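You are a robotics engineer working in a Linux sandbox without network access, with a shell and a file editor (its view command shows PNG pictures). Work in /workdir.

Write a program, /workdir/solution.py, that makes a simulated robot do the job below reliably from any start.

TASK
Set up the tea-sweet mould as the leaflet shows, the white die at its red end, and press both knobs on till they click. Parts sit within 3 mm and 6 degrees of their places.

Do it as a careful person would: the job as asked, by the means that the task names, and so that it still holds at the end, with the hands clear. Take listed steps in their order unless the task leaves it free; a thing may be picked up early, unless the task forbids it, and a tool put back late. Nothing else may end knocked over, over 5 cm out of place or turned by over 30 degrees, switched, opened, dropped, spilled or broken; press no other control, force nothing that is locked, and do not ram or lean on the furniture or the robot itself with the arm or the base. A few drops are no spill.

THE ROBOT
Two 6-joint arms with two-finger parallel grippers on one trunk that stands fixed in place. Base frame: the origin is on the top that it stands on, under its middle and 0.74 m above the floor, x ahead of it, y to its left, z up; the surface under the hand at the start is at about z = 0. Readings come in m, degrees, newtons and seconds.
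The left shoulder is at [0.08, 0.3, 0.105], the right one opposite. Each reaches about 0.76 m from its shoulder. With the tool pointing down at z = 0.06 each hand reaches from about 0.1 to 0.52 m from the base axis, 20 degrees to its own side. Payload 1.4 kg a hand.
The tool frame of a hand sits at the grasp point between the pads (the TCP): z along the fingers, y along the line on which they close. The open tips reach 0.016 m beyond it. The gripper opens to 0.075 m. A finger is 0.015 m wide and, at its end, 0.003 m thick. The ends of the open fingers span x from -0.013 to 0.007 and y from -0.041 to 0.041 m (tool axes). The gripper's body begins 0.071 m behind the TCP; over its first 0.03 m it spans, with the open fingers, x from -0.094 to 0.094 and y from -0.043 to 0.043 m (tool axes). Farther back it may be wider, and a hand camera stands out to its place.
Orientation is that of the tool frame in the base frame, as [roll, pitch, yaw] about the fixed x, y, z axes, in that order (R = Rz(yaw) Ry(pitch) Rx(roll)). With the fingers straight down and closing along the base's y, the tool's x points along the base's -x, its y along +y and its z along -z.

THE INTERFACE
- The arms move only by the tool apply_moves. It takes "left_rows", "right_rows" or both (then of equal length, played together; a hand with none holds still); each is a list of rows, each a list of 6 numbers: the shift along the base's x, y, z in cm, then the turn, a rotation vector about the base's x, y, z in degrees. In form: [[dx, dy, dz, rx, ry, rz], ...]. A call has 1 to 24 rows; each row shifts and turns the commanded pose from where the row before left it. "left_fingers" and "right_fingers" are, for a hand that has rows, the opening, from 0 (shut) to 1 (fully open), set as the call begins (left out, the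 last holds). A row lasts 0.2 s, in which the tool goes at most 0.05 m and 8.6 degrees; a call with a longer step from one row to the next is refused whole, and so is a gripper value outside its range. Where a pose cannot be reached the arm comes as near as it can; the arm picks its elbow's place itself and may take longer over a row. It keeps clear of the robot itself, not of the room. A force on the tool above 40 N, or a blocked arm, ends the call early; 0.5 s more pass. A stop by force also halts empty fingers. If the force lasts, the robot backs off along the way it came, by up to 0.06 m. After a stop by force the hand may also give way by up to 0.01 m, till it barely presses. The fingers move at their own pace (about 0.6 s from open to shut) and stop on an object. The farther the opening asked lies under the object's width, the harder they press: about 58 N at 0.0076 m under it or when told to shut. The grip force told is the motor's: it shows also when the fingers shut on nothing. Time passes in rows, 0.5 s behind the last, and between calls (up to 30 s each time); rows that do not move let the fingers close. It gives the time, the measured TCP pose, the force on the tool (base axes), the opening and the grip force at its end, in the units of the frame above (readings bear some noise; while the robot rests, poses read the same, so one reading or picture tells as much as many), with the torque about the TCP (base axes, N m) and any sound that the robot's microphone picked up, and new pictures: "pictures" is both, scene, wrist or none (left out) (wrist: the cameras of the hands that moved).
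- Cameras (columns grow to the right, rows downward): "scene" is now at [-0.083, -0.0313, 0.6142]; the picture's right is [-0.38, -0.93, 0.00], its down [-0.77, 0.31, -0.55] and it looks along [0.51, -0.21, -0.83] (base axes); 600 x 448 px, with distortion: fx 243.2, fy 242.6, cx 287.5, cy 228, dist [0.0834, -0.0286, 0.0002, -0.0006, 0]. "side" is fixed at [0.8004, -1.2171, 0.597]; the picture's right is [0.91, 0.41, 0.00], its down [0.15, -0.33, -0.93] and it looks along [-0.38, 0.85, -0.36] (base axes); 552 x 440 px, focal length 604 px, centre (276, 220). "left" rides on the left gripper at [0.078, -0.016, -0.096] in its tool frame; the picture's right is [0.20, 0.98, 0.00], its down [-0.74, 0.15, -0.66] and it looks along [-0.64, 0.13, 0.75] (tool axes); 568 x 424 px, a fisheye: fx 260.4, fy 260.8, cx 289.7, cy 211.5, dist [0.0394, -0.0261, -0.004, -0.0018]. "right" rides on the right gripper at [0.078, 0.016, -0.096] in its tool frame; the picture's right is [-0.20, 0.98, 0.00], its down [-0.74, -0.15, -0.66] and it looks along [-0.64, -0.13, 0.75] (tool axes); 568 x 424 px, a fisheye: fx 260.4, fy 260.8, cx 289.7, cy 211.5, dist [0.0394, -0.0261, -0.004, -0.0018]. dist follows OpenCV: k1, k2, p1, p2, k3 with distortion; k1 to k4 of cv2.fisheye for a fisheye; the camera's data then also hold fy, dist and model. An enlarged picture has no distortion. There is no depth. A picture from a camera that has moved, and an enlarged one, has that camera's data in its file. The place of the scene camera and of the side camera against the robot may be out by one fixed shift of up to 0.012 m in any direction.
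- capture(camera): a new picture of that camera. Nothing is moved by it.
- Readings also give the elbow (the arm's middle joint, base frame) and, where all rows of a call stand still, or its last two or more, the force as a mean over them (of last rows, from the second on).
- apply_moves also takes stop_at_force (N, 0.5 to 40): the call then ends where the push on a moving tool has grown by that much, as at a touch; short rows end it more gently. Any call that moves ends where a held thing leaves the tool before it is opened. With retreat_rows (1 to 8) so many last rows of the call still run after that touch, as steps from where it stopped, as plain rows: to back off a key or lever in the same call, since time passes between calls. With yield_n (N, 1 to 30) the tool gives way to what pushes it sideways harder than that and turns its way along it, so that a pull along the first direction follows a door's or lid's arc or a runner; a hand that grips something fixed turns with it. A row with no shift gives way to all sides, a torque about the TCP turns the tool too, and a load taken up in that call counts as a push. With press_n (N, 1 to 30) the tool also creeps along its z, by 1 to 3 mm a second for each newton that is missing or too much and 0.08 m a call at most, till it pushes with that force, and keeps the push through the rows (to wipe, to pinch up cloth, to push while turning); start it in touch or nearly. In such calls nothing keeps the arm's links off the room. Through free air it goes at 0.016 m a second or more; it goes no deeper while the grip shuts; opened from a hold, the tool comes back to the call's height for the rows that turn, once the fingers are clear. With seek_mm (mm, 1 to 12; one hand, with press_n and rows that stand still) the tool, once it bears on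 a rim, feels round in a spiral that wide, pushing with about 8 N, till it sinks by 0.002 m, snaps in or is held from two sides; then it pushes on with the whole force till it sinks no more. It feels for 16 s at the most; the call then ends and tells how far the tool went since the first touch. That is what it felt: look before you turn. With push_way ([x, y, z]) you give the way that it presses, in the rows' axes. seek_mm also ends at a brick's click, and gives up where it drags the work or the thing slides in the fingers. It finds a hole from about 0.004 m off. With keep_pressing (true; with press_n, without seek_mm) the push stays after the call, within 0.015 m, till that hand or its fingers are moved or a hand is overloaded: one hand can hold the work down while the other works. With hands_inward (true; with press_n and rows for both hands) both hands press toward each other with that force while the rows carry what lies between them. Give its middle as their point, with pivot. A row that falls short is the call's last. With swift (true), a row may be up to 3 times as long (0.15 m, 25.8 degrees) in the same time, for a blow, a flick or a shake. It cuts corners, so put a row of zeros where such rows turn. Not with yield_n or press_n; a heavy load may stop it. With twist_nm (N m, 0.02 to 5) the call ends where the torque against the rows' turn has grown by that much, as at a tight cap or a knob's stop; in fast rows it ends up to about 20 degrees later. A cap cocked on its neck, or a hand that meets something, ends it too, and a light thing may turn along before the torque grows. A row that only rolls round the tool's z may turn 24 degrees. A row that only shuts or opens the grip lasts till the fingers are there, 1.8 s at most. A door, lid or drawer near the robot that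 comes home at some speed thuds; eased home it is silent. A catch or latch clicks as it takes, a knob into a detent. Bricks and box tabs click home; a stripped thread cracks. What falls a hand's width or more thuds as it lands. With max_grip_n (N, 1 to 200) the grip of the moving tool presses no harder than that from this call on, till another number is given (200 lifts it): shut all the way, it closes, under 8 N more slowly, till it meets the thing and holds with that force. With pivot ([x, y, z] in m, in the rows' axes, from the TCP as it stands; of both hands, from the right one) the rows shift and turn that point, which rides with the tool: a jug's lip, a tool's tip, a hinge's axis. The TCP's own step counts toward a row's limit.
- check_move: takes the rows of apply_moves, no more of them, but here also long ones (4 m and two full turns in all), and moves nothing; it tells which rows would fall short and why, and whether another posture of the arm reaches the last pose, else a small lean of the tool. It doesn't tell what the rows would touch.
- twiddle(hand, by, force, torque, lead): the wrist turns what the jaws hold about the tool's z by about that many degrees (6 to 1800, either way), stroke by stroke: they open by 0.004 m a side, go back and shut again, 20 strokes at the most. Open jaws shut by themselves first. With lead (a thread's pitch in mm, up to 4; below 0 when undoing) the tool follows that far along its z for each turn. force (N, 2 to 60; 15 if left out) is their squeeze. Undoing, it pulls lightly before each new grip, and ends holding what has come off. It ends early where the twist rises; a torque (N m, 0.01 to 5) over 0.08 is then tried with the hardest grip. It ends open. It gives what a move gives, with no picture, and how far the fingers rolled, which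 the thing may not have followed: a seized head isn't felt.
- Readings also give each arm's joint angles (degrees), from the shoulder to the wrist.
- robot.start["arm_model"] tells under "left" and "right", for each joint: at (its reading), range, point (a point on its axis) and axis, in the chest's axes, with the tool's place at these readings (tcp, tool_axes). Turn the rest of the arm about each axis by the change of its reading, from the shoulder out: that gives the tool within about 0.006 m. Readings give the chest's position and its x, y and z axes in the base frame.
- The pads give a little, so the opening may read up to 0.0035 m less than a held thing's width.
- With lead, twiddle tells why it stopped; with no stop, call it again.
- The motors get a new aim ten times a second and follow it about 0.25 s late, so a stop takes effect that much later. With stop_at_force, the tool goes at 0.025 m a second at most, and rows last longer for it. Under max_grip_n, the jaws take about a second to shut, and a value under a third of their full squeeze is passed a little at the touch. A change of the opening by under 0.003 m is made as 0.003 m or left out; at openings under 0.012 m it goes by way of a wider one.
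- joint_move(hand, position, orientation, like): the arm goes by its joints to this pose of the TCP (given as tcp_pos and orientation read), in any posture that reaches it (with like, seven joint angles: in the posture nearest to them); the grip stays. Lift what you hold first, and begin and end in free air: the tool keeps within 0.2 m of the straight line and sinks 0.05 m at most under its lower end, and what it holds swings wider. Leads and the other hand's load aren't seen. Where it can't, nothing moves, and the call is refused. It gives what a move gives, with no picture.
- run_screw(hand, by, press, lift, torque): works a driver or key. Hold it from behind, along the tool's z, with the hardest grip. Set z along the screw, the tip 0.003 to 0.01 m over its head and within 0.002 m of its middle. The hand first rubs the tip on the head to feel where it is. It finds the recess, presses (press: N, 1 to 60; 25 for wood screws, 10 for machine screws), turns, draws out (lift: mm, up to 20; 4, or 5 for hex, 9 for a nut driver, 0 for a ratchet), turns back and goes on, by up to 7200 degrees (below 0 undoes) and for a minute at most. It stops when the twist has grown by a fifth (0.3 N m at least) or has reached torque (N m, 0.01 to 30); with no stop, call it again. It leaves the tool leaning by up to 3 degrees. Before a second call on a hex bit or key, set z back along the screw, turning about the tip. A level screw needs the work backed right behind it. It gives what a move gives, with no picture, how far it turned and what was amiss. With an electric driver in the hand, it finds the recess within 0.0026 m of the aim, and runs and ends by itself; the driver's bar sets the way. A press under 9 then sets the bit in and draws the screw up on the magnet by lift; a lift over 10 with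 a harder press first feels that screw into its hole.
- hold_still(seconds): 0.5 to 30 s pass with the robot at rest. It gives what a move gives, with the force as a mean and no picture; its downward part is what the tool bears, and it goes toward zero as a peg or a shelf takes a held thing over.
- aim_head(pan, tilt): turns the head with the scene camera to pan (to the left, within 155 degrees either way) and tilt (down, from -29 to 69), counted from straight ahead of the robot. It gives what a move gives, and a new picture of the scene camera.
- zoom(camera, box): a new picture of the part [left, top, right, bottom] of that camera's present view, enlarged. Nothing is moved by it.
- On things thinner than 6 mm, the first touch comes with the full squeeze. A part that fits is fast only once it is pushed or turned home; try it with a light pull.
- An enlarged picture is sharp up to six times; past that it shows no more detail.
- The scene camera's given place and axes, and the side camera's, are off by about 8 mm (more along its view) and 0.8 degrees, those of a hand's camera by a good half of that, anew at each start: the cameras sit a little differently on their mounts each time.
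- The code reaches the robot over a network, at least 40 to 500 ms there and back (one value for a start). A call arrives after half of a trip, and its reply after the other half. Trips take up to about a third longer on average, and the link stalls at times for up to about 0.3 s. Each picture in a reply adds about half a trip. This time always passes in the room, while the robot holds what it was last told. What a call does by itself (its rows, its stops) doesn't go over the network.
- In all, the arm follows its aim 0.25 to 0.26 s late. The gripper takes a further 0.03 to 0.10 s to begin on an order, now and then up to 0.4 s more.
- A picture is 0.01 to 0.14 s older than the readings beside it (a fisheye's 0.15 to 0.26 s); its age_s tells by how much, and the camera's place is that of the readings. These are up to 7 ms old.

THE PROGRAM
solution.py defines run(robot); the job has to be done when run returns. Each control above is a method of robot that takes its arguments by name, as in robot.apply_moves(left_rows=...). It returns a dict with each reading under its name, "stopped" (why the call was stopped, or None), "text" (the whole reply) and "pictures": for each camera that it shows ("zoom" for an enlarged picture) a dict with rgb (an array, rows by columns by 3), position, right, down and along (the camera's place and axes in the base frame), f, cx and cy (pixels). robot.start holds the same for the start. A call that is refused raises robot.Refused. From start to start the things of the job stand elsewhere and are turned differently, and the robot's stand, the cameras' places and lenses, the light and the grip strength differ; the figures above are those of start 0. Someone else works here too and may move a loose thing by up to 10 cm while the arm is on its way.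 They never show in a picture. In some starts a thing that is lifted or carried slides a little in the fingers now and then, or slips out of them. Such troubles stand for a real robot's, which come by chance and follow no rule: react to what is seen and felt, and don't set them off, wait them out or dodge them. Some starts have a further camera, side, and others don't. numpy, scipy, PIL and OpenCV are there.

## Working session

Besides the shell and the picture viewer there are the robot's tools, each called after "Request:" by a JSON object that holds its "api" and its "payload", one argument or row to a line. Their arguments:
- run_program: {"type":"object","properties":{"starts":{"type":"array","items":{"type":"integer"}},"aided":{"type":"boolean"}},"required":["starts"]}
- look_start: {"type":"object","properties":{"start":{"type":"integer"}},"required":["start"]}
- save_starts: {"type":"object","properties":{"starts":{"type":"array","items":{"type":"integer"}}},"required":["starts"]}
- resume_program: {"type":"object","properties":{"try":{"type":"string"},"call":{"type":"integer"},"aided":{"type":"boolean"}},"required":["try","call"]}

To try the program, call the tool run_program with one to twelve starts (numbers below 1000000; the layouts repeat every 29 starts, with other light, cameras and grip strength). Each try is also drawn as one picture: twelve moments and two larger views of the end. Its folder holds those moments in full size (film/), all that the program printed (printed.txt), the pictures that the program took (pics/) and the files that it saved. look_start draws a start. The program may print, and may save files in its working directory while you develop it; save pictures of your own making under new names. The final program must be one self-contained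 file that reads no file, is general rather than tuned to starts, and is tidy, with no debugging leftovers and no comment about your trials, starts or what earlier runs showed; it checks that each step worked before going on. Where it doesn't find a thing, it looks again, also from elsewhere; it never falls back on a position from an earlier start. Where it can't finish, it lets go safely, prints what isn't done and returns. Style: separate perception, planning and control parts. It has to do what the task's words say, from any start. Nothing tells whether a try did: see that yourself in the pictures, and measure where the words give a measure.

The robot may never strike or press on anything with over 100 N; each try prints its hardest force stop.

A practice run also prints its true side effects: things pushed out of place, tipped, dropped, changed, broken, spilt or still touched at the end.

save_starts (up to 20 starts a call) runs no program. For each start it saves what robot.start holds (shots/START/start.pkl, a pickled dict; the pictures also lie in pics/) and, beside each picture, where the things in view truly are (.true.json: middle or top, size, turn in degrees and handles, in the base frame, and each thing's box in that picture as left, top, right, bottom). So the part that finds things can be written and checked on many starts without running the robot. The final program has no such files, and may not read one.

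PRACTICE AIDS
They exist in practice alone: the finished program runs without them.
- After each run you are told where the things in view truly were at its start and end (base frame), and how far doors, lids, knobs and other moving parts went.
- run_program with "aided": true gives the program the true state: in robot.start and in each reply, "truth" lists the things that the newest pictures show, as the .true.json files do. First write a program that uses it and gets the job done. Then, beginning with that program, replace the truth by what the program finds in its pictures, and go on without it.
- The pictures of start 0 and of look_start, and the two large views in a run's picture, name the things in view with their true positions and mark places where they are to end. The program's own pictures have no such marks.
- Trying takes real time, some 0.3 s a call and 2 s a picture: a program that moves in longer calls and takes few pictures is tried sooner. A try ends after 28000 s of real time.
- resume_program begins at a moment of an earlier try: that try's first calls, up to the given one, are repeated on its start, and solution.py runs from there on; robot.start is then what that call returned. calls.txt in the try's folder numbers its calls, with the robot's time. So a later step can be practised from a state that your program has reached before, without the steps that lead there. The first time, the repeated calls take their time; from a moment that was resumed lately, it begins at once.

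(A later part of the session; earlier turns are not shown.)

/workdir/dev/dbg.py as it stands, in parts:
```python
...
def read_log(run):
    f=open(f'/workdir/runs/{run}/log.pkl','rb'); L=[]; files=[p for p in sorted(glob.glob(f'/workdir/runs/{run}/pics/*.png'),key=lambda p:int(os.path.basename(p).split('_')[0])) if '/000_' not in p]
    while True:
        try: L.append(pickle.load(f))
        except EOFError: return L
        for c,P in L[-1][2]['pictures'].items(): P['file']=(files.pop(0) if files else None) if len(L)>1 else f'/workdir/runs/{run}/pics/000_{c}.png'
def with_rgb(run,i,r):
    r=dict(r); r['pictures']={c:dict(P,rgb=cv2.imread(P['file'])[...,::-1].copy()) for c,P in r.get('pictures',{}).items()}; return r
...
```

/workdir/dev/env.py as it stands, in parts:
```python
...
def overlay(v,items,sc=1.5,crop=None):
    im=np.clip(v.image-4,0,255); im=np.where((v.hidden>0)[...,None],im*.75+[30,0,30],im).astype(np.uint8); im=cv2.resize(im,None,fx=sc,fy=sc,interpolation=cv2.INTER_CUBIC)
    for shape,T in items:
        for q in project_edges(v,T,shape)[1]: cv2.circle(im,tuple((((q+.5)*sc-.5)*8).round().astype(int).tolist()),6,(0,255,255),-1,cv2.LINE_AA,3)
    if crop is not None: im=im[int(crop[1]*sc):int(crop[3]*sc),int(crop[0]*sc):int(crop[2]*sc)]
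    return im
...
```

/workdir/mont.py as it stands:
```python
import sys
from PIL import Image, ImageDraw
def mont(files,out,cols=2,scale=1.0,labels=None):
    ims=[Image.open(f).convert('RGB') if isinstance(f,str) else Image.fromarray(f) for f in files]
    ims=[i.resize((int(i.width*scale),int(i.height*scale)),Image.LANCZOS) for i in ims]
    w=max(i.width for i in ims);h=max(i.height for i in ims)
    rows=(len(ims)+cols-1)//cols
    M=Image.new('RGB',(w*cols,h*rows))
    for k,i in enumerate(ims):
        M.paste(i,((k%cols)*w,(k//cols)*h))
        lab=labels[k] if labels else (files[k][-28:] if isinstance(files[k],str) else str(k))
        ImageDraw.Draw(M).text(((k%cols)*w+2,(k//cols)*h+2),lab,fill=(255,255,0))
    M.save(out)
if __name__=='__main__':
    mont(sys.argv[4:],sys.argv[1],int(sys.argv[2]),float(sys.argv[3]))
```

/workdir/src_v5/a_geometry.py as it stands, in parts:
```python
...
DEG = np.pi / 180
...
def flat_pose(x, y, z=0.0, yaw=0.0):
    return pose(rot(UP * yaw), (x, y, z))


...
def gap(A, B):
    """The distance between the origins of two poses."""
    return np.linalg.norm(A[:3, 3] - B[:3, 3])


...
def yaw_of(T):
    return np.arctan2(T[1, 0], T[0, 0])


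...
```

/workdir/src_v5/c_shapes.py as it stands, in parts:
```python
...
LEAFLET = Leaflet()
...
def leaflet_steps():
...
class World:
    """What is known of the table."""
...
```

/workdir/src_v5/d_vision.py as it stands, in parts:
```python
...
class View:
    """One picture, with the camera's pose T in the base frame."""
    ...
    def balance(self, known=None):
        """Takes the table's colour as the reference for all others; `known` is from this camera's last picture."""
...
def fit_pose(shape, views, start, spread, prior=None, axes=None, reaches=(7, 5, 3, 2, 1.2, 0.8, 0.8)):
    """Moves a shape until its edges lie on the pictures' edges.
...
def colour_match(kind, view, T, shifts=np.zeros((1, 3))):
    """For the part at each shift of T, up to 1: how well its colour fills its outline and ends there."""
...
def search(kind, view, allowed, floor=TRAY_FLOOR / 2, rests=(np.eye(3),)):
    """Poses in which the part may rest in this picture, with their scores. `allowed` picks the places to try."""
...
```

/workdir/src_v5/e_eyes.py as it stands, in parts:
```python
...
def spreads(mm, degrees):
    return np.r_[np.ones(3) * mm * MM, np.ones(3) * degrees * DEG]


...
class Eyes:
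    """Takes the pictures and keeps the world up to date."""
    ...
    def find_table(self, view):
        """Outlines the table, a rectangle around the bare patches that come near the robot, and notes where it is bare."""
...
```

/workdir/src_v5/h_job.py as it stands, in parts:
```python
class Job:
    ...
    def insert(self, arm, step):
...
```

```bash
cd /workdir && cat src/b_kinematics.py src/d_vision.py
```

```text
class Kinematics:
    """One arm: a yaw joint, three parallel pitch joints, a sideways wrist joint and a roll joint."""

    JOINTS = [0, 1, 3, 4, 5, 6]

    def __init__(self, model, chest):
        self.at = np.radians(model["at"])[self.JOINTS]
        self.limits = np.radians(model["range"])[self.JOINTS]
        self.points = apply(chest, np.array(model["point"])[self.JOINTS])
        self.axes = unit(np.array(model["axis"])[self.JOINTS] @ chest[:3, :3].T)
        self.tool = chest @ pose(rot(rotvec(np.array(model["tool_axes"]).T)), model["tcp"])
        self.foot = self.points[0] * (1, 1, 0)
        self.out = unit(np.cross(self.axes[1], UP))
        # The wrist point is where the last two axes cross.
        wrist = self.points[5] + self.axes[5] * ((self.points[4] - self.points[5]) @ self.axes[5])
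        self.wrist_in_tool = apply(inv(self.tool), wrist)
        chain = [self._in_plane(p - self.foot, self.out) for p in (*self.points[1:4], wrist)]
        self.shoulder = chain[0]
        self.links = np.diff(chain)
        straight = self.at[2] - np.angle(self.links[1] / self.links[0])
        self.limits[2, 0] = straight + 12 * DEG

    @staticmethod
    def _in_plane(v, out):
        """A vector of the arm's plane as a complex number whose angle grows with the pitch joints."""
        return complex(v[2], v @ out)

    def forward(self, q):
        T = np.eye(4)
        for axis, point, turn in zip(self.axes, self.points, q - self.at):
            R = rot(axis * turn)
            T = T @ pose(R, point - R @ point)
        return T @ self.tool

    def inverse(self, T, bend=0.0):
        """The elbow-up joint angles for a tool pose, or for the nearest that leaves the elbow bent by `bend`."""
        wrist = apply(T, self.wrist_in_tool) - self.foot
        out = unit(wrist * (1, 1, 0))
        swing = np.arctan2(np.cross(self.out, out)[2], self.out @ out)
        R = rot(-UP * swing) @ T[:3, :3] @ self.tool[:3, :3].T
        pitch_axis, side_axis, roll_axis = self.axes[3:]
        roll_now = R @ roll_axis
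        side = np.arcsin(np.clip(roll_now @ pitch_axis, -1, 1)) - np.arcsin(roll_axis @ pitch_axis)
        side *= np.sign(np.cross(side_axis, roll_axis) @ pitch_axis)
        pitch = np.angle(self._in_plane(roll_now, self.out) / self._in_plane(roll_axis, self.out))
        roll = rotvec(rot(-side_axis * side) @ rot(-pitch_axis * pitch) @ R) @ roll_axis
        span = self._in_plane(wrist, out) - self.links[2] * np.exp(1j * pitch) - self.shoulder
        upper, fore = abs(self.links[:2])
        span *= min(1, abs(upper + fore * np.exp(1j * bend)) / abs(span))
        cosine = (abs(span) ** 2 + upper ** 2 - fore ** 2) / (2 * upper * abs(span))
        elbow = span / abs(span) * upper * np.exp(-1j * np.arccos(np.clip(cosine, -1, 1)))
        first, second = np.angle(elbow / self.links[0]), np.angle((span - elbow) / self.links[1])
        return wrap(self.at + (swing * self.axes[0][2], first, second - first, pitch - second, side, roll))

    def slack(self, q):
        """How far each joint is from its nearer limit."""
        return np.minimum(q - self.limits[:, 0], self.limits[:, 1] - q)


class ArmModel:
    """Where a hand and its camera truly are for given readings: each joint reads off by a fixed angle
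    and droops under the arm's weight, and the arm and its camera sit a little off their given places."""

    def __init__(self, start, hand):
        self.hand = hand
        self.kinematics = Kinematics(start["arm_model"][hand], pose(np.array(start["chest axes"]).T, start["chest position"]))
        self.given_mount = inv(self.read_pose(start)) @ camera_pose(start["pictures"][hand])
        self.offsets = np.zeros(6)
        self.mount_error = np.eye(4)
        self.stand = np.eye(4)

    def read_pose(self, reply):
        return pose(from_euler(reply[self.hand + "_orientation"]), reply[self.hand + "_tcp_pos"])

    @property
    def foot(self):
        return apply(self.stand, self.kinematics.foot) * (1, 1, 0)

    def errors(self, q):
        upper_arm, hand = np.sin(q[1]), np.sin(q[1:4].sum())
        return self.offsets + np.radians((0, 0.6 * upper_arm + 0.13 * hand, 0.13 * hand, 0.7 * hand, 0.7 * np.cos(q[4]), 0))

    def tool(self, q):
        return self.stand @ self.kinematics.forward(q + self.errors(q))

    def camera(self, q):
        return self.tool(q) @ self.given_mount @ self.mount_error

    def joints(self, T, bend=0.0):
        q = self.kinematics.inverse(inv(self.stand) @ T, bend)
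        return q - self.errors(q - self.offsets)

    def nearest_joints(self, T):
        return np.clip(self.joints(T, 16 * DEG), *(self.kinematics.limits + (DEG, -DEG)).T)

# =====================================================================================================
# Perception
# =====================================================================================================

# The shades of each colour against the table's: log(red / green), log(blue / green), their spread, and the
# range of log brightness. The further shades are those of shadow, sheen and mirrored wood.
COLOURS = {
    "white": [(0.06, -0.02, 0.03, -0.5, 0.8), (0.14, -0.08, 0.035, -0.8, -0.1)],
    "black": [(0.06, 0.04, 0.06, -4.0, -0.65), (0.2, -0.08, 0.06, -4.0, -1.4), (0.33, -0.25, 0.08, -4.0, -1.75)],
    "blue": [(-0.30, 0.46, 0.16, -1.8, 0.2)],
    "green": [(-0.28, -0.26, 0.11, -1.4, 0.3)],
    "pink": [(0.40, 0.09, 0.08, -0.6, 0.5), (0.5, 0.02, 0.06, -1.0, -0.3)],
    "yellow": [(0.20, -0.95, 0.15, -1.2, 0.4)],
    "rosewood": [(0.56, -0.19, 0.09, -2.5, -0.8), (0.7, -0.42, 0.09, -2.6, -1.5), (0.42, -0.08, 0.05, -1.4, -0.7),
                 (0.31, -0.03, 0.04, -1.0, -0.5), (0.22, 0.0, 0.035, -0.7, -0.1)],
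    "table": [(0.0, 0.0, 0.028, -0.7, 0.3)],
    "tray wood": [(0.35, -0.30, 0.05, -1.6, -0.55), (0.26, -0.2, 0.04, -1.1, -0.4)],
    "mould wood": [(0.34, -0.44, 0.06, -1.3, 0.3)],
    "light wood": [(0.22, -0.37, 0.06, -1.1, 0.4)],
    "red": [(1.1, -0.05, 0.25, -0.9, 0.2)],
}
PART_COLOURS = (*DIE_ORDER, "rosewood")


class View:
    """One picture, with the camera's pose T in the base frame."""

    def __init__(self, picture, T=None):
        self.T = camera_pose(picture) if T is None else T
        self.focal = np.array([picture["f"], picture.get("fy", picture["f"])])
        self.centre = np.array([picture["cx"], picture["cy"]]) - 0.5
        self.model, self.dist = picture.get("model"), picture.get("dist")
        self.image = cv2.GaussianBlur(picture["rgb"].astype(np.float32), (0, 0), 0.7) + 4
        self.size = np.array(self.image.shape[1::-1])
        self.blind = cv2.dilate((self.image.max(2) < 14).astype(np.uint8), np.ones((15, 15))) * (self.model == "fisheye")
        self.hidden = self.blind.copy()
        self.table = None
        self._odds, self._shares = None, {}

    @property
    def eye(self):
        return self.T[:3, 3]

    def project(self, points):
        x, y, z = np.moveaxis(apply(inv(self.T), points), -1, 0)
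        k = self.dist
        if self.model == "fisheye":
            r = np.hypot(x, y) + 1e-12
            angle = np.arctan2(r, z)
            scale = angle * np.polyval([*k[::-1], 1], np.minimum(angle, 1.3) ** 2) / r
        else:
            scale = 1 / np.maximum(z, 2e-3)
            if self.model == "radial":
                scale *= np.polyval([k[1], k[0], 1], np.minimum((x * x + y * y) * scale ** 2, 2.0))
        return np.stack([x * scale, y * scale], -1) * self.focal + self.centre

    def rays(self, pixels):
        flat = (np.asarray(pixels, float) - self.centre) / self.focal
        seen = np.linalg.norm(flat, axis=-1, keepdims=True) + 1e-12
        true, k = seen, self.dist
        for _ in range(6 if self.model else 0):
            terms = [*k[::-1], 1] if self.model == "fisheye" else [k[1], k[0], 1]
            true = seen / np.polyval(terms, np.minimum(true, 1.3) ** 2)
        angle = true if self.model == "fisheye" else np.arctan(true)
        return np.concatenate([flat / seen * np.sin(angle), np.cos(angle)], -1) @ self.T[:3, :3].T

    def on_plane(self, pixels, z):
        rays = self.rays(pixels)
        return self.eye + rays * ((z - self.eye[2]) / np.minimum(rays[..., 2:], -1e-3))

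    def lookup(self, image, pixels):
        x, y = np.moveaxis(np.clip(np.rint(pixels), 0, self.size - 1).astype(int), -1, 0)
        return image[y, x]

    def shows(self, pixels):
        return ((pixels > 3) & (pixels < self.size - 4)).all(-1) & (self.lookup(self.hidden, pixels) == 0)

    def hide(self, bodies):
        """Marks what these convex bodies cover, instead of what was marked before."""
        covered = np.zeros_like(self.blind)
        for vertices in bodies:
            if ((vertices - self.eye) @ self.T[:3, 2]).max() > 0.02:
                polygon = self.project(outline(vertices, self.eye, 60)[0])
                cv2.fillPoly(covered, [np.clip(polygon, -2e4, 2e4).round().astype(np.int32)], 1)
        self.hidden = self.blind | cv2.dilate(covered, np.ones((2 * int(self.focal[0] / 200) + 3,) * 2))

    def tints(self):
        red, green, blue = np.moveaxis(cv2.GaussianBlur(self.image, (0, 0), 0.6), -1, 0)
        return np.log(np.dstack([red / green, blue / green, (red + green + blue) / 3]))

    def balance(self, known=None):
        """Takes the table's colour as the reference for all others; `known` is from this camera's last picture."""
        grid = np.stack(np.meshgrid(np.arange(0.1, 0.55, 0.005), np.arange(-0.6, 0.35, 0.005), 0.0), -1).reshape(-1, 3)
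        pixels = self.project(grid)
        tints = self.lookup(self.tints(), pixels[self.shows(pixels)])
        self.table = np.array([-0.07, -0.01, 5.0]) if known is None else known
        for width in (0.2, 0.08, 0.04) if known is None else (0.04,):
            near = (np.linalg.norm(tints[:, :2] - self.table[:2], axis=1) < width) & (tints[:, 2] > self.table[2] - 0.8)
            if near.sum() > 150:
                self.table = np.r_[np.median(tints[near, :2], axis=0), np.percentile(tints[near, 2], 65)]
        return self.table

    def share(self, colour):
        """For each pixel, from 0 to 1, how surely it has this colour."""
        if self._odds is None:
            a, b, light = np.moveaxis(self.tints() - self.table.astype(np.float32), -1, 0)

            def odds(a0, b0, spread, darkest, lightest):
                miss = ((a - a0) ** 2 + (b - b0) ** 2) / spread ** 2 + ((light - np.clip(light, darkest, lightest)) / 0.1) ** 2
                return np.square(np.square(6 / (6 + miss)))

            self._odds = {name: np.max([odds(*shade) for shade in shades], axis=0) for name, shades in COLOURS.items()}
        if colour not in self._shares:
            rivals = sum(odds * (0.3 if name in PART_COLOURS and colour in PART_COLOURS else 1)
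                         for name, odds in self._odds.items() if name != colour)
            self._shares[colour] = self._odds[colour] / (self._odds[colour] + rivals + 0.002)
        return self._shares[colour]


def project_edges(view, T, shape):
    """The shape's edge points that the view shows: base-frame points, pixels and outward normals in the picture."""
    points, tangents = shape.edges(apply(inv(T), view.eye))
    points = apply(T, points)
    pixels = view.project(points)
    along = unit(view.project(points + tangents @ T[:3, :3].T * 1e-4) - pixels)
    shown = view.shows(pixels)
    return points[shown], pixels[shown], np.c_[along[:, 1], -along[:, 0]][shown]


def find_edges(view, pixels, normals, reach, colour):
    """How far along each normal the picture's edge lies, and how clear it is. With a colour, that has to end there."""
    steps = np.arange(-np.ceil(reach) - 3, np.ceil(reach) + 3.1, 0.5)

    def profile(image):
        lines = [(pixels + side * normals[:, ::-1] * (1, -1))[:, None] + steps[:, None] * normals[:, None]
                 for side in (-1.2, 0, 1.2)]
        return sum(cv2.remap(image, at.astype(np.float32), None, cv2.INTER_LINEAR, borderMode=cv2.BORDER_REPLICATE)
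                   for at in lines) / 3

    values = profile(view.image)
    slope = np.linalg.norm(values[:, 2:] - values[:, :-2], axis=2)
    before, here, after = slope[:, 4:-6], slope[:, 5:-5], slope[:, 6:-4]
    clear = np.minimum(here / (values[:, 6:-6].mean(2) + 30) / 0.1, 1) * ((here >= before) & (here > after))
    if colour:
        share = profile(view.share(colour))
        inner, outer = share[:, :-12] + share[:, 2:-10], share[:, 12:] + share[:, 10:-2]
        clear = clear * np.clip((inner - outer) * 0.7 + 0.3, 0.15, 1)
    best = (clear * (1 + 0.002 * here) * np.exp(-0.5 * (steps[6:-6] / reach) ** 2)).argmax(1)
    a, b, c, clear = (column[np.arange(len(best)), best] for column in (before, here, after, clear))
    return steps[6:-6][best] + 0.25 * np.clip((a - c) / (a - 2 * b + c - 1e-6), -2, 2), clear


@dataclass
class Fit:
    T: np.ndarray
    information: np.ndarray     # about a shift and a turn of the shape's origin, in base axes
    matched: int                # edge points that lie on an edge of the picture
    shown: int
    quality: float              # up to 1; it counts clear edges for more than faint ones

    def good(self, least, share):
        return self.matched >= max(least, share * self.shown)


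def fit_pose(shape, views, start, spread, prior=None, axes=None, reaches=(7, 5, 3, 2, 1.2, 0.8, 0.8)):
    """Moves a shape until its edges lie on the pictures' edges.

    `spread` tells how far it may be from `prior`: three shifts and three turns, along and about the
    frame `axes` (base axes at the shape's origin, if left out). `reaches` are search ranges in mm.
    """
    T, prior = start, start if prior is None else prior
    axes = pose(p=prior[:3, 3]) if axes is None else axes
    stiffness = np.diag(np.asarray(spread, float) ** -2)
    for reach in reaches:
        rows, misses, weights, scales = [np.zeros((0, 6))], [[]], [[]], [[]]
        for view in views:
            points, pixels, normals = project_edges(view, T, shape)
            if len(points) == 0:
                continue
            slopes = np.stack([((view.project(points + step) - pixels) * normals).sum(1) for step in np.eye(3) * 1e-5], 1) / 1e-5
            span = np.clip(reach * MM * np.median(np.linalg.norm(slopes, axis=1)), 2, 30)
            miss, clear = find_edges(view, pixels, normals, span, shape.colour if shape.solid_colour and reach >= 2 else None)
            rows.append(np.c_[slopes, np.cross(points - axes[:3, 3], slopes)] @ np.kron(np.eye(2), axes[:3, :3]))
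            misses.append(miss), weights.append(clear * (clear > 0.08)), scales.append(np.full(len(miss), span / 3.5))
        J, miss, weight, scale = np.vstack(rows), *map(np.concatenate, (misses, weights, scales))
        offset, step = untwist(inv(axes) @ T @ inv(prior) @ axes), np.zeros(6)
        for widen in (3, 2, 1, 1, 1):
            w = weight / (1 + ((miss - J @ step) / (scale * widen)) ** 2) / np.maximum(scale * 2, 0.8) ** 2
            step = np.linalg.solve(J.T * w @ J + stiffness, J.T * w @ miss - stiffness @ offset)
        T = axes @ twist(step) @ inv(axes) @ T
    to_base = np.kron(np.eye(2), axes[:3, :3])
    to_base[:3, 3:] = np.cross(axes[:3, :3].T, T[:3, 3] - axes[:3, 3]).T
    J = J @ np.linalg.inv(to_base)
    matched = (abs(miss - J @ to_base @ step) < 1.6 * scale) & (weight > 0.15)
    return Fit(T, J.T * w @ J, int(matched.sum()), len(miss), np.sqrt(weight[matched]).sum() / (len(miss) + 15))


def turned_guesses(shape, view, T, span, count=4):
    """The likeliest poses of a shape if the camera looks up to `span` degrees off its given direction."""
    points, _, normals = project_edges(view, T, shape)
    if len(points) < 20:
        return [T]
    light = np.log(view.image + 30)
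    across, down = cv2.Sobel(light, -1, 1, 0) / 8, cv2.Sobel(light, -1, 0, 1) / 8
    slopes = [np.linalg.norm(across * np.cos(a) + down * np.sin(a), axis=2) for a in np.arange(8) * np.pi / 8]
    evidence = np.dstack([cv2.GaussianBlur(np.minimum(slope, 0.06), (0, 0), view.focal[0] / 130) for slope in slopes])
    evidence = (evidence - 0.7 * evidence.mean(2, keepdims=True)) * (view.hidden == 0)[..., None]
    bins = np.rint(np.arctan2(normals[:, 1], normals[:, 0]) / np.pi * 8).astype(int) % 8
    pans, rolls = np.arange(-span, span + 0.1, 0.7), np.arange(-span, span + 0.1, 1.5)
    turns = np.radians(list(itertools.product(pans, pans, rolls)))
    moves = [view.T @ pose(rot(turn)) @ inv(view.T) for turn in turns]
    scores = np.array([view.lookup(evidence, view.project(apply(move, points)))[np.arange(len(bins)), bins].mean()
                       for move in moves])
    guesses = []
    for _ in range(count):
        best = scores.argmax()
        guesses.append(moves[best] @ T)
        scores[np.linalg.norm(turns - turns[best], axis=1) < 3 * DEG] = -1
    return guesses


def colour_match(kind, view, T, shifts=np.zeros((1, 3))):
    """For the part at each shift of T, up to 1: how well its colour fills its outline and ends there."""
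    share = view.share(kind.colour)
    means = []
    for probes, least in zip(kind.probes(apply(inv(T), view.eye)), (0.75, 0.6)):
        pixels = view.project(apply(T, probes) + shifts[:, None])
        shown = view.shows(pixels)
        means.append((view.lookup(share, pixels) * shown).sum(1) / np.maximum(shown.sum(1), least * len(probes)))
    return means[0] * (1 - means[1]) ** 1.5


def search(kind, view, allowed, floor=TRAY_FLOOR / 2, rests=(np.eye(3),)):
    """Poses in which the part may rest in this picture, with their scores. `allowed` picks the places to try."""
    mask = ((view.share(kind.colour) > 0.5) & (view.hidden == 0)).astype(np.uint8)
    count, labels, stats, _ = cv2.connectedComponentsWithStats(cv2.morphologyEx(mask, cv2.MORPH_OPEN, np.ones((2, 2))))
    size = np.ptp(kind.solid.vertices, axis=0)
    pitch, yaw_step = (3 * MM, 15 * DEG) if kind.round else (4 * MM, 6 * DEG) if kind is STICK else (10 * MM, 4 * DEG)
    found = []
    for label in np.flatnonzero(stats[1:, 4] > 25) + 1:
        pixels = np.argwhere(labels == label)[:, ::-1]
        for rest in rests:
            height = floor + kind.depth(rest)
            if kind is LEAFLET:
                spots = view.on_plane(pixels, 0.02) * (1, 1, 0)
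            else:
                spots = view.on_plane(pixels, height)
            spots = np.unique(np.round(spots[allowed(spots), :2] / pitch), axis=0) * pitch
            if len(spots) * pitch ** 2 < 0.3 * size[0] * size[1]:
                continue
            spots = spots[::len(spots) // 1500 + 1]
            middle = spots.mean(0)
            shifts = np.c_[spots - middle, np.zeros(len(spots))]
            spin = 1e-9 if kind.round and rest[2, 2] > 0.5 else 2 * np.pi if kind is LEAFLET else np.pi
            poses = [flat_pose(*middle, height, yaw) @ pose(rest) for yaw in np.arange(0, spin, yaw_step)]
            scores = np.array([colour_match(kind, view, T, shifts) for T in poses])
            for _ in range(2):
                turn, spot = np.unravel_index(scores.argmax(), scores.shape)
                if scores[turn, spot] > 0.25:
                    found.append((scores[turn, spot], shifted(poses[turn], shifts[spot])))
                scores[:, np.linalg.norm(shifts - shifts[spot], axis=1) < size[1] * 1.3] = 0
    return sorted(found, key=lambda hit: -hit[0])
```

```bash
cd /workdir && ls runs/018_start179 && cat dev/sumr.py dev/tr.py dev/dbg.py dev/z9.py dev/ed.py dev/st.py build.py; tail -5 runs/018_start179/printed.txt | cut -c1-1500
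```

```text
calls.txt
dbg
dbg.txt
film
film.png
log.pkl
pics
printed.txt
solution.py
state
"""sumr.py NNN: one line per try of a batch."""
import sys,glob,re,os
for d in sorted(glob.glob(f'/workdir/runs/{sys.argv[1]}_start*'),key=lambda d:int(d.split('start')[1])):
    s=int(d.split('start')[1]); P=[l.strip() for l in open(d+'/printed.txt')] if os.path.exists(d+'/printed.txt') else []
    t=open(d+'/dbg.txt').read() if os.path.exists(d+'/dbg.txt') else ''
    print(s,'L%d'%(s%29),(re.findall(r'\[(\d+ \d+s)\]',t) or [''])[-1],'followed',t.count('followed:'),'2nd',t.count('second descent'),'|',' / '.join(p.replace('Trouble: ','')[:110] for p in P))
"""tr.py RUN NAME: when the truth about things with this name changes."""
import sys; sys.path.insert(0,'/workdir/dev')
from dbg import *
L=read_log(sys.argv[1]); seen=set()
for i,(n,k,r) in enumerate(L):
    for t in r.get('truth') or []:
        if sys.argv[2] in t['name']:
            key=(t['name'],*t['centre'],t['yaw'],t['tilt'])
            if key not in seen: seen.add(key); print(i,*key)
"""Development hooks: log, overlays, record and replay."""
import sys,os,pickle,time,json,glob,numpy as np,cv2
np.set_printoptions(linewidth=220,suppress=True,precision=2,legacy='1.25')
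S6=np.array([1e3]*3+[180/np.pi]*3)
STATE={'n':0,'t':0,'k':0,'out':'dbg','pe':None,'save':True}
class Rec:
    def __init__(s,robot):
        s._r=robot; s.Refused=robot.Refused; s.start=robot.start; dbg_start(s); s.f=open('log.pkl','wb'); s._put('start',{},s.start)
    def _put(s,n,k,r):
        r=dict(r); r['pictures']={c:{a:b for a,b in P.items() if a!='rgb'} for c,P in r.get('pictures',{}).items()}
        pickle.dump((n,k,r),s.f); s.f.flush()
    def __getattr__(s,n):
        f=getattr(s._r,n)
        def g(**k):
            STATE['n']+=1
            try: r=f(**k)
            except s.Refused as e:
                s._put(n,k,{'refused':str(e)}); print('REFUSED',n,e); raise
            STATE['t']=r.get('t',STATE['t']); s._put(n,k,r); return r
        return g
def read_log(run):
    f=open(f'/workdir/runs/{run}/log.pkl','rb'); L=[]; files=[p for p in sorted(glob.glob(f'/workdir/runs/{run}/pics/*.png'),key=lambda p:int(os.path.basename(p).split('_')[0])) if '/000_' not in p]
    while True:
        try: L.append(pickle.load(f))
        except EOFError: return L
        for c,P in L[-1][2]['pictures'].items(): P['file']=(files.pop(0) if files else None) if len(L)>1 else f'/workdir/runs/{run}/pics/000_{c}.png'
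def with_rgb(run,i,r):
    r=dict(r); r['pictures']={c:dict(P,rgb=cv2.imread(P['file'])[...,::-1].copy()) for c,P in r.get('pictures',{}).items()}; return r
class End(BaseException): pass
class Replay:
    class Refused(Exception): pass
    def __init__(s,run): s.run=run; s.L=read_log(run); s.i=0; s.start=with_rgb(run,0,s.L[0][2]); STATE['n']=0; STATE['k']=0
    def __getattr__(s,n):
        def g(**k):
            j=s.i+1
            while j<len(s.L) and s.L[j][0]=='apply_moves' and n!='apply_moves': j+=1
            if j>=len(s.L): raise End()
            if n=='apply_moves' and s.L[j][0]!=n: return s.last
            if s.L[j][0]!=n: print('diverged',n,s.L[j][0]); raise End()
            s.i=STATE['n']=j; r=s.L[j][2]
            if 'refused' in r: raise s.Refused(r['refused'])
            if 't' in r: s.last=r
            return with_rgb(s.run,j,r)
        return g
def dbg_wrap(robot): return robot if isinstance(robot,Replay) else Rec(robot)
def dbg(tag,views,items,*args,unhide=False):
    print(f"[{STATE['n']} {STATE['t']:.0f}s] {tag}:",*[round(a,2) if isinstance(a,float) else a for a in args],flush=True,file=out())
    if not views or not STATE['save']: return
    pe=sys._getframe(1).f_globals['project_edges']; ims=[]
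    for v in views:
        im=np.clip(v.image-4,0,255); im=np.where((v.hidden>0)[...,None],im*.85+[18,0,18],im).astype(np.uint8); h=v.hidden
        if unhide: v.hidden=v.blind
        for shape,T in items:
            for q in pe(v,T,shape)[1]: cv2.circle(im,tuple((q*8).round().astype(int).tolist()),5,(0,255,255),-1,cv2.LINE_AA,3)
        v.hidden=h; ims.append(im)
    H=max(i.shape[0] for i in ims); ims=[np.pad(i,((0,H-i.shape[0]),(0,600-i.shape[1]),(0,0))) for i in ims]
    im=np.hstack(ims) if len(ims)<6 else np.vstack([np.hstack(ims[:3]),np.hstack(ims[3:6])])
    os.makedirs(STATE['out'],exist_ok=True); cv2.imwrite(f"{STATE['out']}/{STATE['n']:03d}_{tag.replace(' ','_')}.jpg",im[...,::-1],[1,92])

def out():
    if STATE['out']!='dbg': return sys.stdout
    if 'f' not in STATE: STATE['f']=open('dbg.txt','w')
    return STATE['f']
SKIP=("left_","right_","chest","head","t:","right joints","left joints")
def dbg_reply(arm,reply):
    extra=[l for l in reply['text'].splitlines() if not l.startswith(SKIP)]
    if extra or reply['stopped']: dbg('reply',[],[],reply['stopped'],extra,[k for k in reply if not k.startswith(SKIP+('text','pictures','stopped')) and k!='t'])
def dbg_trace(e):
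    import traceback
    dbg('MISHAP',[],[],repr(e))
    if type(e).__name__!='Mishap': traceback.print_exc(file=out()); print('BUG',repr(e))
def dbg_checkpoint(job,left):
    w,e=job.world,job.eyes
    st=dict(left=len(left),mould=w.mould,leaflet=w.leaflet,parts=[(p.T,p.seat) for p in w.parts],eyes={k:v for k,v in e.__dict__.items() if k not in('robot','world','decoys')},active=job.active and job.active.hand,
      arms=[dict(model={k:v for k,v in a.model.__dict__.items() if k!='kinematics'},kin=a.model.kinematics.__dict__,rest={k:v for k,v in a.__dict__.items() if k in('command','adrift','bias')}) for a in job.arms])
    dbg('checkpoint',[],[],len(left))
    if STATE['out']=='dbg': os.makedirs('state',exist_ok=True); pickle.dump(st,open(f"state/{STATE['n']}.pkl",'wb'))
def dbg_resume(job,left):
    if job.robot.start['t']<1: return False
    run,n=open('/workdir/dev/resume.txt').read().split(); st=pickle.load(open(f'/workdir/runs/{run}/state/{n}.pkl','rb')); w=job.world
    STATE['n']=int(n); del left[:len(left)-st['left']]; w.mould,w.leaflet=st['mould'],st['leaflet']; job.eyes.__dict__.update(st['eyes'])
    for p,(T,seat) in zip(w.parts,st['parts']): p.T,p.seat=T,seat
    for a,d in zip(job.arms,st['arms']):
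        a.model.__dict__.update(d['model']); a.model.kinematics.__dict__.update(d['kin']); a.__dict__.update(d['rest'])
        if a.hand==st['active']: job.active=a
    return True
def dbg_start(robot):
    """A resumed program's start lacks the arm model: fill it in from the earlier try."""
    if robot.start.get('t',1)<1: return
    run,n=open('/workdir/dev/resume.txt').read().split(); L=read_log(run); first=L[0][2]
    base=int(open(f'/workdir/runs/{run}/base.txt').read()) if os.path.exists(f'/workdir/runs/{run}/base.txt') else 0
    last=[r for _,_,r in L[:int(n)-base+1] if 'right_tcp_pos' in r][-1]
    robot.start={**first,**last,'pictures':first['pictures'],'arm_model':first['arm_model']}; open('base.txt','w').write(n)
exec(open('/workdir/dev/env.py').read())
run='018_start191'; L=read_log(run); w=World(leaflet_steps()); e=Eyes(None,w); ims=[]
for i in (4,):
    P=with_rgb(run,i,L[i][2])['pictures']['scene']; v=View(P); v.balance(); e.find_table(v)
    hits=search(LEAFLET,v,e.on_table,0.0); print([(round(s,2),T[:2,3].round(3),round(yaw_of(T)/DEG)) for s,T in hits[:5]])
    fits=[fit_pose(LEAFLET,[v],T,spreads((40,40,3),(.5,.5,8)),reaches=(30,25,20,14,10,7,5)) for _,T in hits[:5]]
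    print([(f.matched,f.shown,round(f.quality,2),f.T[:2,3].round(3),round(yaw_of(f.T)/DEG)) for f in fits])
    ims+=[overlay(v,[(LEAFLET,fits[0].T)],1.0),classes(v)]
cv2.imwrite('v/m.png',np.hstack(ims)[...,::-1])
def sub(f,a,b):
    f='/workdir/src/'+[n for n in __import__('os').listdir('/workdir/src') if n.startswith(f)][0]
    s=open(f).read(); assert s.count(a)==1,(f,a,s.count(a)); open(f,'w').write(s.replace(a,b))
def cut(f,a,b,new):
    f='/workdir/src/'+[n for n in __import__('os').listdir('/workdir/src') if n.startswith(f)][0]
    s=open(f).read(); assert s.count(a)==1,(f,a,s.count(a)); i=s.index(a); j=s.index(b,i+1) if b else len(s); open(f,'w').write(s[:i]+new+s[j:])
"""job_at(run, n): the Job as it was at the last checkpoint up to call n."""
exec(open('/workdir/dev/env.py').read())
import os
from lay import things
class Fake:
    def __init__(s,st): s.start=st
def job_at(run,n=10**6):
    L=read_log(run); j=Job(Fake(L[0][2])); n=max(k for k in (int(f[:-4]) for f in os.listdir(f'runs/{run}/state')) if k<=n)
    st=pickle.load(open(f'runs/{run}/state/{n}.pkl','rb')); w=j.world; w.mould,w.leaflet=st['mould'],st['leaflet']; j.eyes.__dict__.update(st['eyes'])
    for p,(T,seat) in zip(w.parts,st['parts']): p.T,p.seat=T,seat
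    last=[r for _,_,r in L[:n+1] if 'right_tcp_pos' in r][-1]
    for a,d in zip(j.arms,st['arms']): a.model.__dict__.update(d['model']); a.__dict__.update(d['rest']); a.take(last)
    return j,j.steps[len(j.steps)-st['left']:],L
import sys,glob
final=len(sys.argv)>1 and sys.argv[1]=='final'
src='\n\n'.join(open(f).read().strip('\n')+'\n' for f in sorted(glob.glob('/workdir/src/*.py')))
src=''.join(l.replace(' #FINAL','') for l in src.splitlines(True) if ('#DBG' if final else '#FINAL') not in l)
if not final: src="import sys; sys.path.insert(0,'/workdir/dev')\nfrom dbg import *\n"+src
open('/workdir/solution.py','w').write(src); compile(src,'solution.py','exec'); print(len(src.splitlines()),'lines')
Trouble: the right arm was stopped: stopped in row 7 (right hand): the held thing left the tool; the commanded pose is now the measured one
The mould is set up.
```

```bash
cd /workdir && cat dev/env.py && ls runs | tr '\n' ' ' && python - <<'E'
import sys; sys.path.insert(0,'dev')
from dbg import *
L=read_log('018_start179')
r=[r for n,k,r in L if r.get('truth')][-1]
for t in r['truth'][:6]: print(t)
E
```

```text
import sys,glob,pickle,time
sys.path.insert(0,'/workdir'); sys.path.insert(0,'/workdir/dev')
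from dbg import *
STATE["out"]="/workdir/v/dbg"
for _f in sorted(glob.glob('/workdir/src/*.py')): exec(compile(''.join(l if '#FINAL' not in l else '\n' for l in open(_f)),_f,'exec'))
from mont import mont
np.set_printoptions(linewidth=200,suppress=True,precision=2)
S6=np.array([1e3]*3+[180/np.pi]*3)
def load(run):
    L=pickle.load(open(f'/workdir/runs/{run}/log.pkl','rb')); out=[]; last=None
    for n,k,r in L:
        if 'right_tcp_pos' in r: last=r
        for c,P in r.get('pictures',{}).items(): out.append((k.get('camera',c),c=='zoom',P,last,n))
    return L,out
def overlay(v,items,sc=1.5,crop=None):
    im=np.clip(v.image-4,0,255); im=np.where((v.hidden>0)[...,None],im*.75+[30,0,30],im).astype(np.uint8); im=cv2.resize(im,None,fx=sc,fy=sc,interpolation=cv2.INTER_CUBIC)
    for shape,T in items:
        for q in project_edges(v,T,shape)[1]: cv2.circle(im,tuple((((q+.5)*sc-.5)*8).round().astype(int).tolist()),6,(0,255,255),-1,cv2.LINE_AA,3)
    if crop is not None: im=im[int(crop[1]*sc):int(crop[3]*sc),int(crop[0]*sc):int(crop[2]*sc)]
    return im
PAL={"table":(90,130,130),"white":(255,255,255),"black":(0,0,0),"blue":(0,0,255),"green":(0,220,0),"pink":(255,130,220),"yellow":(255,255,0),"rosewood":(130,0,40),"tray wood":(90,60,20),"mould wood":(230,120,30),"light wood":(230,200,130),"red":(255,0,0)}
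def classes(v): return sum(v.share(c)[...,None]*np.array(PAL[c]) for c in COLOURS).astype(np.uint8)
001_start0 004_start0 005_start0 005_start12 005_start3 005_start7 006_start0 006_start12 006_start3 007_start0 008_start0 009_start0 010_start0 011_start0 012_start0 012_start32 012_start41 013_start41 013_start58 013_start60 013_start63 013_start64 013_start65 014_start0 014_start32 014_start63 014_start64 015_start116 015_start117 015_start119 015_start121 015_start123 015_start124 015_start125 015_start126 015_start131 015_start135 015_start137 015_start138 016_start146 016_start147 016_start148 016_start152 016_start153 016_start156 016_start158 016_start163 016_start164 016_start167 016_start169 016_start171 017_start153 018_start174 018_start179 018_start180 018_start182 018_start184 018_start185 018_start186 018_start188 018_start189 018_start190 018_start191 018_start193 {'name': 'sweet mould base', 'centre': [0.277, -0.092, 0.038], 'size': [0.38, 0.08, 0.076], 'yaw': -90.0, 'tilt': 0, 'foot_top_z': [0.0, 0.076]}
{'name': 'rest stick', 'centre': [0.269, -0.227, 0.033], 'size': [0.016, 0.12, 0.022], 'yaw': 89.0, 'tilt': 0, 'foot_top_z': [0.022, 0.044]}
{'name': 'rest stick', 'centre': [0.275, 0.043, 0.033], 'size': [0.016, 0.12, 0.022], 'yaw': 90.0, 'tilt': 0, 'foot_top_z': [0.022, 0.044]}
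{'name': 'white flower die', 'centre': [0.276, 0.013, 0.036], 'size': [0.028, 0.028, 0.039], 'yaw': -162.0, 'tilt': 0, 'foot_top_z': [0.016, 0.055]}
{'name': 'yellow flower die', 'centre': [0.276, -0.029, 0.036], 'size': [0.028, 0.028, 0.039], 'yaw': -147.0, 'tilt': 0, 'foot_top_z': [0.016, 0.055]}
{'name': 'green flower die', 'centre': [0.277, -0.071, 0.036], 'size': [0.028, 0.028, 0.039], 'yaw': -102.0, 'tilt': 0, 'foot_top_z': [0.016, 0.055]}
```

```bash
cd /workdir && cat > dev/z10.py <<'E'
exec(open('/workdir/dev/env.py').read())
import glob,os
for d in sorted(glob.glob('/workdir/runs/01[568]_start*')):
    run=os.path.basename(d); L=read_log(run); w=World(leaflet_steps()); e=Eyes(None,w)
    i=[i for i,(n,k,r) in enumerate(L) if n=='capture' and k.get('camera')=='scene'][0]
    P=with_rgb(run,i,L[i][2])['pictures']['scene']; v=View(P); v.balance(); e.find_table(v)
    hits=search(LEAFLET,v,e.on_table,0.0)
    fits=[fit_pose(LEAFLET,[v],T,spreads((40,40,3),(.5,.5,8)),reaches=(30,25,20,14,10,7,5)) for _,T in hits[:5]]
    tr=[t for t in L[i][2]['truth'] if 'leaflet' in t['name']]
    fits.sort(key=lambda f:-f.quality)
    print(run,[(round(f.quality,2),round(colour_match(LEAFLET,v,f.T)[0],2),int(gap(f.T,fits[0].T)*1000)) for f in fits])
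E
python dev/z10.py
```

```text
015_start116 [(0.85, 0.61, 0), (0.35, 0.28, 322)]
015_start117 [(0.84, 0.63, 0), (0.12, 0.26, 260)]
015_start119 [(0.79, 0.52, 0), (0.4, 0.34, 722)]
015_start121 [(0.85, 0.6, 0), (0.11, 0.28, 251)]
015_start123 [(0.86, 0.63, 0), (0.24, 0.14, 421)]
015_start124 [(0.84, 0.56, 0), (0.21, 0.27, 241)]
015_start125 [(0.81, 0.53, 0), (0.38, 0.4, 638)]
015_start126 [(0.87, 0.73, 0), (0.15, 0.26, 430)]
015_start131 [(0.86, 0.73, 0), (0.25, 0.26, 253)]
015_start135 [(0.87, 0.65, 0), (0.33, 0.23, 329)]
015_start137 [(0.75, 0.5, 0), (0.3, 0.29, 679)]
015_start138 [(0.87, 0.75, 0), (0.32, 0.24, 332)]
016_start146 [(0.83, 0.63, 0), (0.14, 0.25, 257)]
016_start147 [(0.87, 0.59, 0), (0.29, 0.26, 310)]
016_start148 [(0.78, 0.52, 0), (0.33, 0.32, 711)]
016_start152 [(0.87, 0.62, 0), (0.2, 0.16, 440)]
016_start153 [(0.83, 0.54, 0), (0.2, 0.3, 231), (0.12, 0.23, 261)]
016_start156 [(0.87, 0.66, 0), (0.1, 0.27, 299)]
016_start158 [(0.87, 0.52, 0), (0.22, 0.18, 430)]
016_start163 [(0.78, 0.53, 0), (0.33, 0.3, 711)]
016_start164 [(0.81, 0.56, 0), (0.24, 0.28, 294)]
016_start167 [(0.85, 0.62, 0), (0.25, 0.23, 341)]
016_start169 [(0.83, 0.65, 0), (0.32, 0.32, 45), (0.24, 0.21, 444), (0.13, 0.2, 279)]
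016_start171 [(0.81, 0.55, 0), (0.36, 0.35, 719)]
018_start174 [(0.86, 0.66, 0), (0.09, 0.27, 249)]
018_start179 [(0.83, 0.65, 0), (0.16, 0.17, 406)]
018_start180 [(0.79, 0.49, 0), (0.13, 0.25, 441)]
018_start182 [(0.85, 0.6, 0), (0.24, 0.26, 299)]
018_start184 [(0.87, 0.67, 0), (0.33, 0.28, 293)]
018_start185 [(0.87, 0.57, 0), (0.4, 0.34, 37), (0.17, 0.19, 275), (0.14, 0.27, 251)]
018_start186 [(0.87, 0.61, 0), (0.17, 0.17, 669)]
018_start188 [(0.83, 0.62, 0), (0.14, 0.27, 248)]
018_start189 [(0.87, 0.65, 0), (0.15, 0.29, 240)]
018_start190 [(0.79, 0.5, 0), (0.09, 0.19, 707)]
018_start191 [(0.45, 0.44, 0), (0.2, 0.25, 271)]
018_start193 [(0.85, 0.64, 0), (0.17, 0.21, 396)]
```

```bash
cd /workdir && cat > dev/z9.py <<'E'
exec(open('/workdir/dev/env.py').read())
run='018_start191'; L=read_log(run); w=World(leaflet_steps()); e=Eyes(None,w); ims=[]
i=4
P=with_rgb(run,i,L[i][2])['pictures']['scene']; v=View(P); v.balance(); e.find_table(v)
print([t for t in L[i][2]['truth'] if 'leaf' in t['name']])
hits=search(LEAFLET,v,e.on_table,0.0); print([(round(s,2),T[:2,3].round(3),round(yaw_of(T)/DEG)) for s,T in hits[:5]])
T=hits[0][1]
for _ in range(4):
    f=fit_pose(LEAFLET,[v],T,spreads((40,40,3),(.5,.5,8)),reaches=(30,25,20,14,10,7,5)); T=f.T
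    print((f.matched,f.shown,round(f.quality,2),f.T[:3,3].round(3),round(yaw_of(f.T)/DEG)),colour_match(LEAFLET,v,f.T))
for dx,dy,dyaw in itertools.product((-.03,0,.03),(-.03,0,.03),(-6,0,6)):
    f=fit_pose(LEAFLET,[v],hits[0][1]@flat_pose(dx,dy,0,dyaw*DEG),spreads((40,40,3),(.5,.5,8)),reaches=(30,25,20,14,10,7,5))
    print(dx,dy,dyaw,(f.matched,f.shown,round(f.quality,2),f.T[:3,3].round(3),round(yaw_of(f.T)/DEG)),colour_match(LEAFLET,v,f.T))
cv2.imwrite('v/m.png',overlay(v,[(LEAFLET,T)],2.0)[...,::-1])
E
python dev/z9.py
```

```text
[]
[(0.46, array([ 0.49, -0.15]), -88), (0.3, array([ 0.63, -0.4 ]), -92)]
(65, 120, 0.45, array([ 0.48, -0.14,  0.01]), -90) [0.44]
(120, 120, 0.85, array([ 0.48, -0.14,  0.03]), -89) [0.58]
(120, 120, 0.85, array([ 0.47, -0.15,  0.03]), -89) [0.61]
(120, 120, 0.85, array([ 0.47, -0.15,  0.03]), -89) [0.62]
-0.03 -0.03 -6 (67, 120, 0.46, array([ 0.48, -0.14,  0.01]), -90) [0.44]
-0.03 -0.03 0 (68, 120, 0.47, array([ 0.48, -0.14,  0.01]), -90) [0.44]
-0.03 -0.03 6 (73, 120, 0.47, array([ 0.48, -0.14, -0.  ]), -90) [0.44]
-0.03 0 -6 (67, 120, 0.46, array([ 0.48, -0.14,  0.01]), -90) [0.44]
-0.03 0 0 (68, 120, 0.46, array([ 0.48, -0.14,  0.01]), -90) [0.44]
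-0.03 0 6 (71, 120, 0.47, array([ 0.48, -0.14, -0.  ]), -90) [0.43]
-0.03 0.03 -6 (67, 120, 0.46, array([ 0.48, -0.14,  0.01]), -90) [0.44]
-0.03 0.03 0 (75, 120, 0.47, array([ 0.5 , -0.14, -0.  ]), -88) [0.2]
-0.03 0.03 6 (66, 120, 0.46, array([ 0.53, -0.14,  0.  ]), -88) [0.29]
0 -0.03 -6 (67, 120, 0.46, array([ 0.48, -0.14,  0.01]), -90) [0.44]
0 -0.03 0 (67, 120, 0.46, array([ 0.48, -0.14,  0.01]), -90) [0.44]
0 -0.03 6 (66, 120, 0.46, array([ 0.48, -0.14,  0.01]), -90) [0.44]
0 0 -6 (65, 120, 0.45, array([ 0.48, -0.14,  0.01]), -90) [0.44]
0 0 0 (65, 120, 0.45, array([ 0.48, -0.14,  0.01]), -90) [0.44]
0 0 6 (67, 120, 0.46, array([ 0.48, -0.14,  0.01]), -90) [0.44]
0 0.03 -6 (67, 120, 0.46, array([ 0.48, -0.14,  0.01]), -90) [0.44]
0 0.03 0 (65, 120, 0.44, array([ 0.48, -0.14,  0.01]), -90) [0.44]
0 0.03 6 (67, 120, 0.45, array([ 0.48, -0.14,  0.01]), -90) [0.43]
0.03 -0.03 -6 (34, 120, 0.18, array([ 0.46, -0.17, -0.  ]), -101) [0.22]
0.03 -0.03 0 (66, 120, 0.45, array([ 0.48, -0.14,  0.01]), -90) [0.43]
0.03 -0.03 6 (64, 120, 0.44, array([ 0.48, -0.14,  0.01]), -90) [0.44]
0.03 0 -6 (40, 120, 0.24, array([ 0.51, -0.15,  0.01]), -92) [0.32]
0.03 0 0 (65, 120, 0.44, array([ 0.48, -0.14,  0.01]), -90) [0.44]
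0.03 0 6 (67, 120, 0.45, array([ 0.48, -0.14,  0.01]), -90) [0.42]
0.03 0.03 -6 (63, 120, 0.45, array([ 0.53, -0.17,  0.  ]), -89) [0.3]
0.03 0.03 0 (63, 120, 0.45, array([ 0.53, -0.17,  0.  ]), -88) [0.3]
0.03 0.03 6 (63, 120, 0.43, array([ 0.48, -0.14,  0.01]), -90) [0.44]
```

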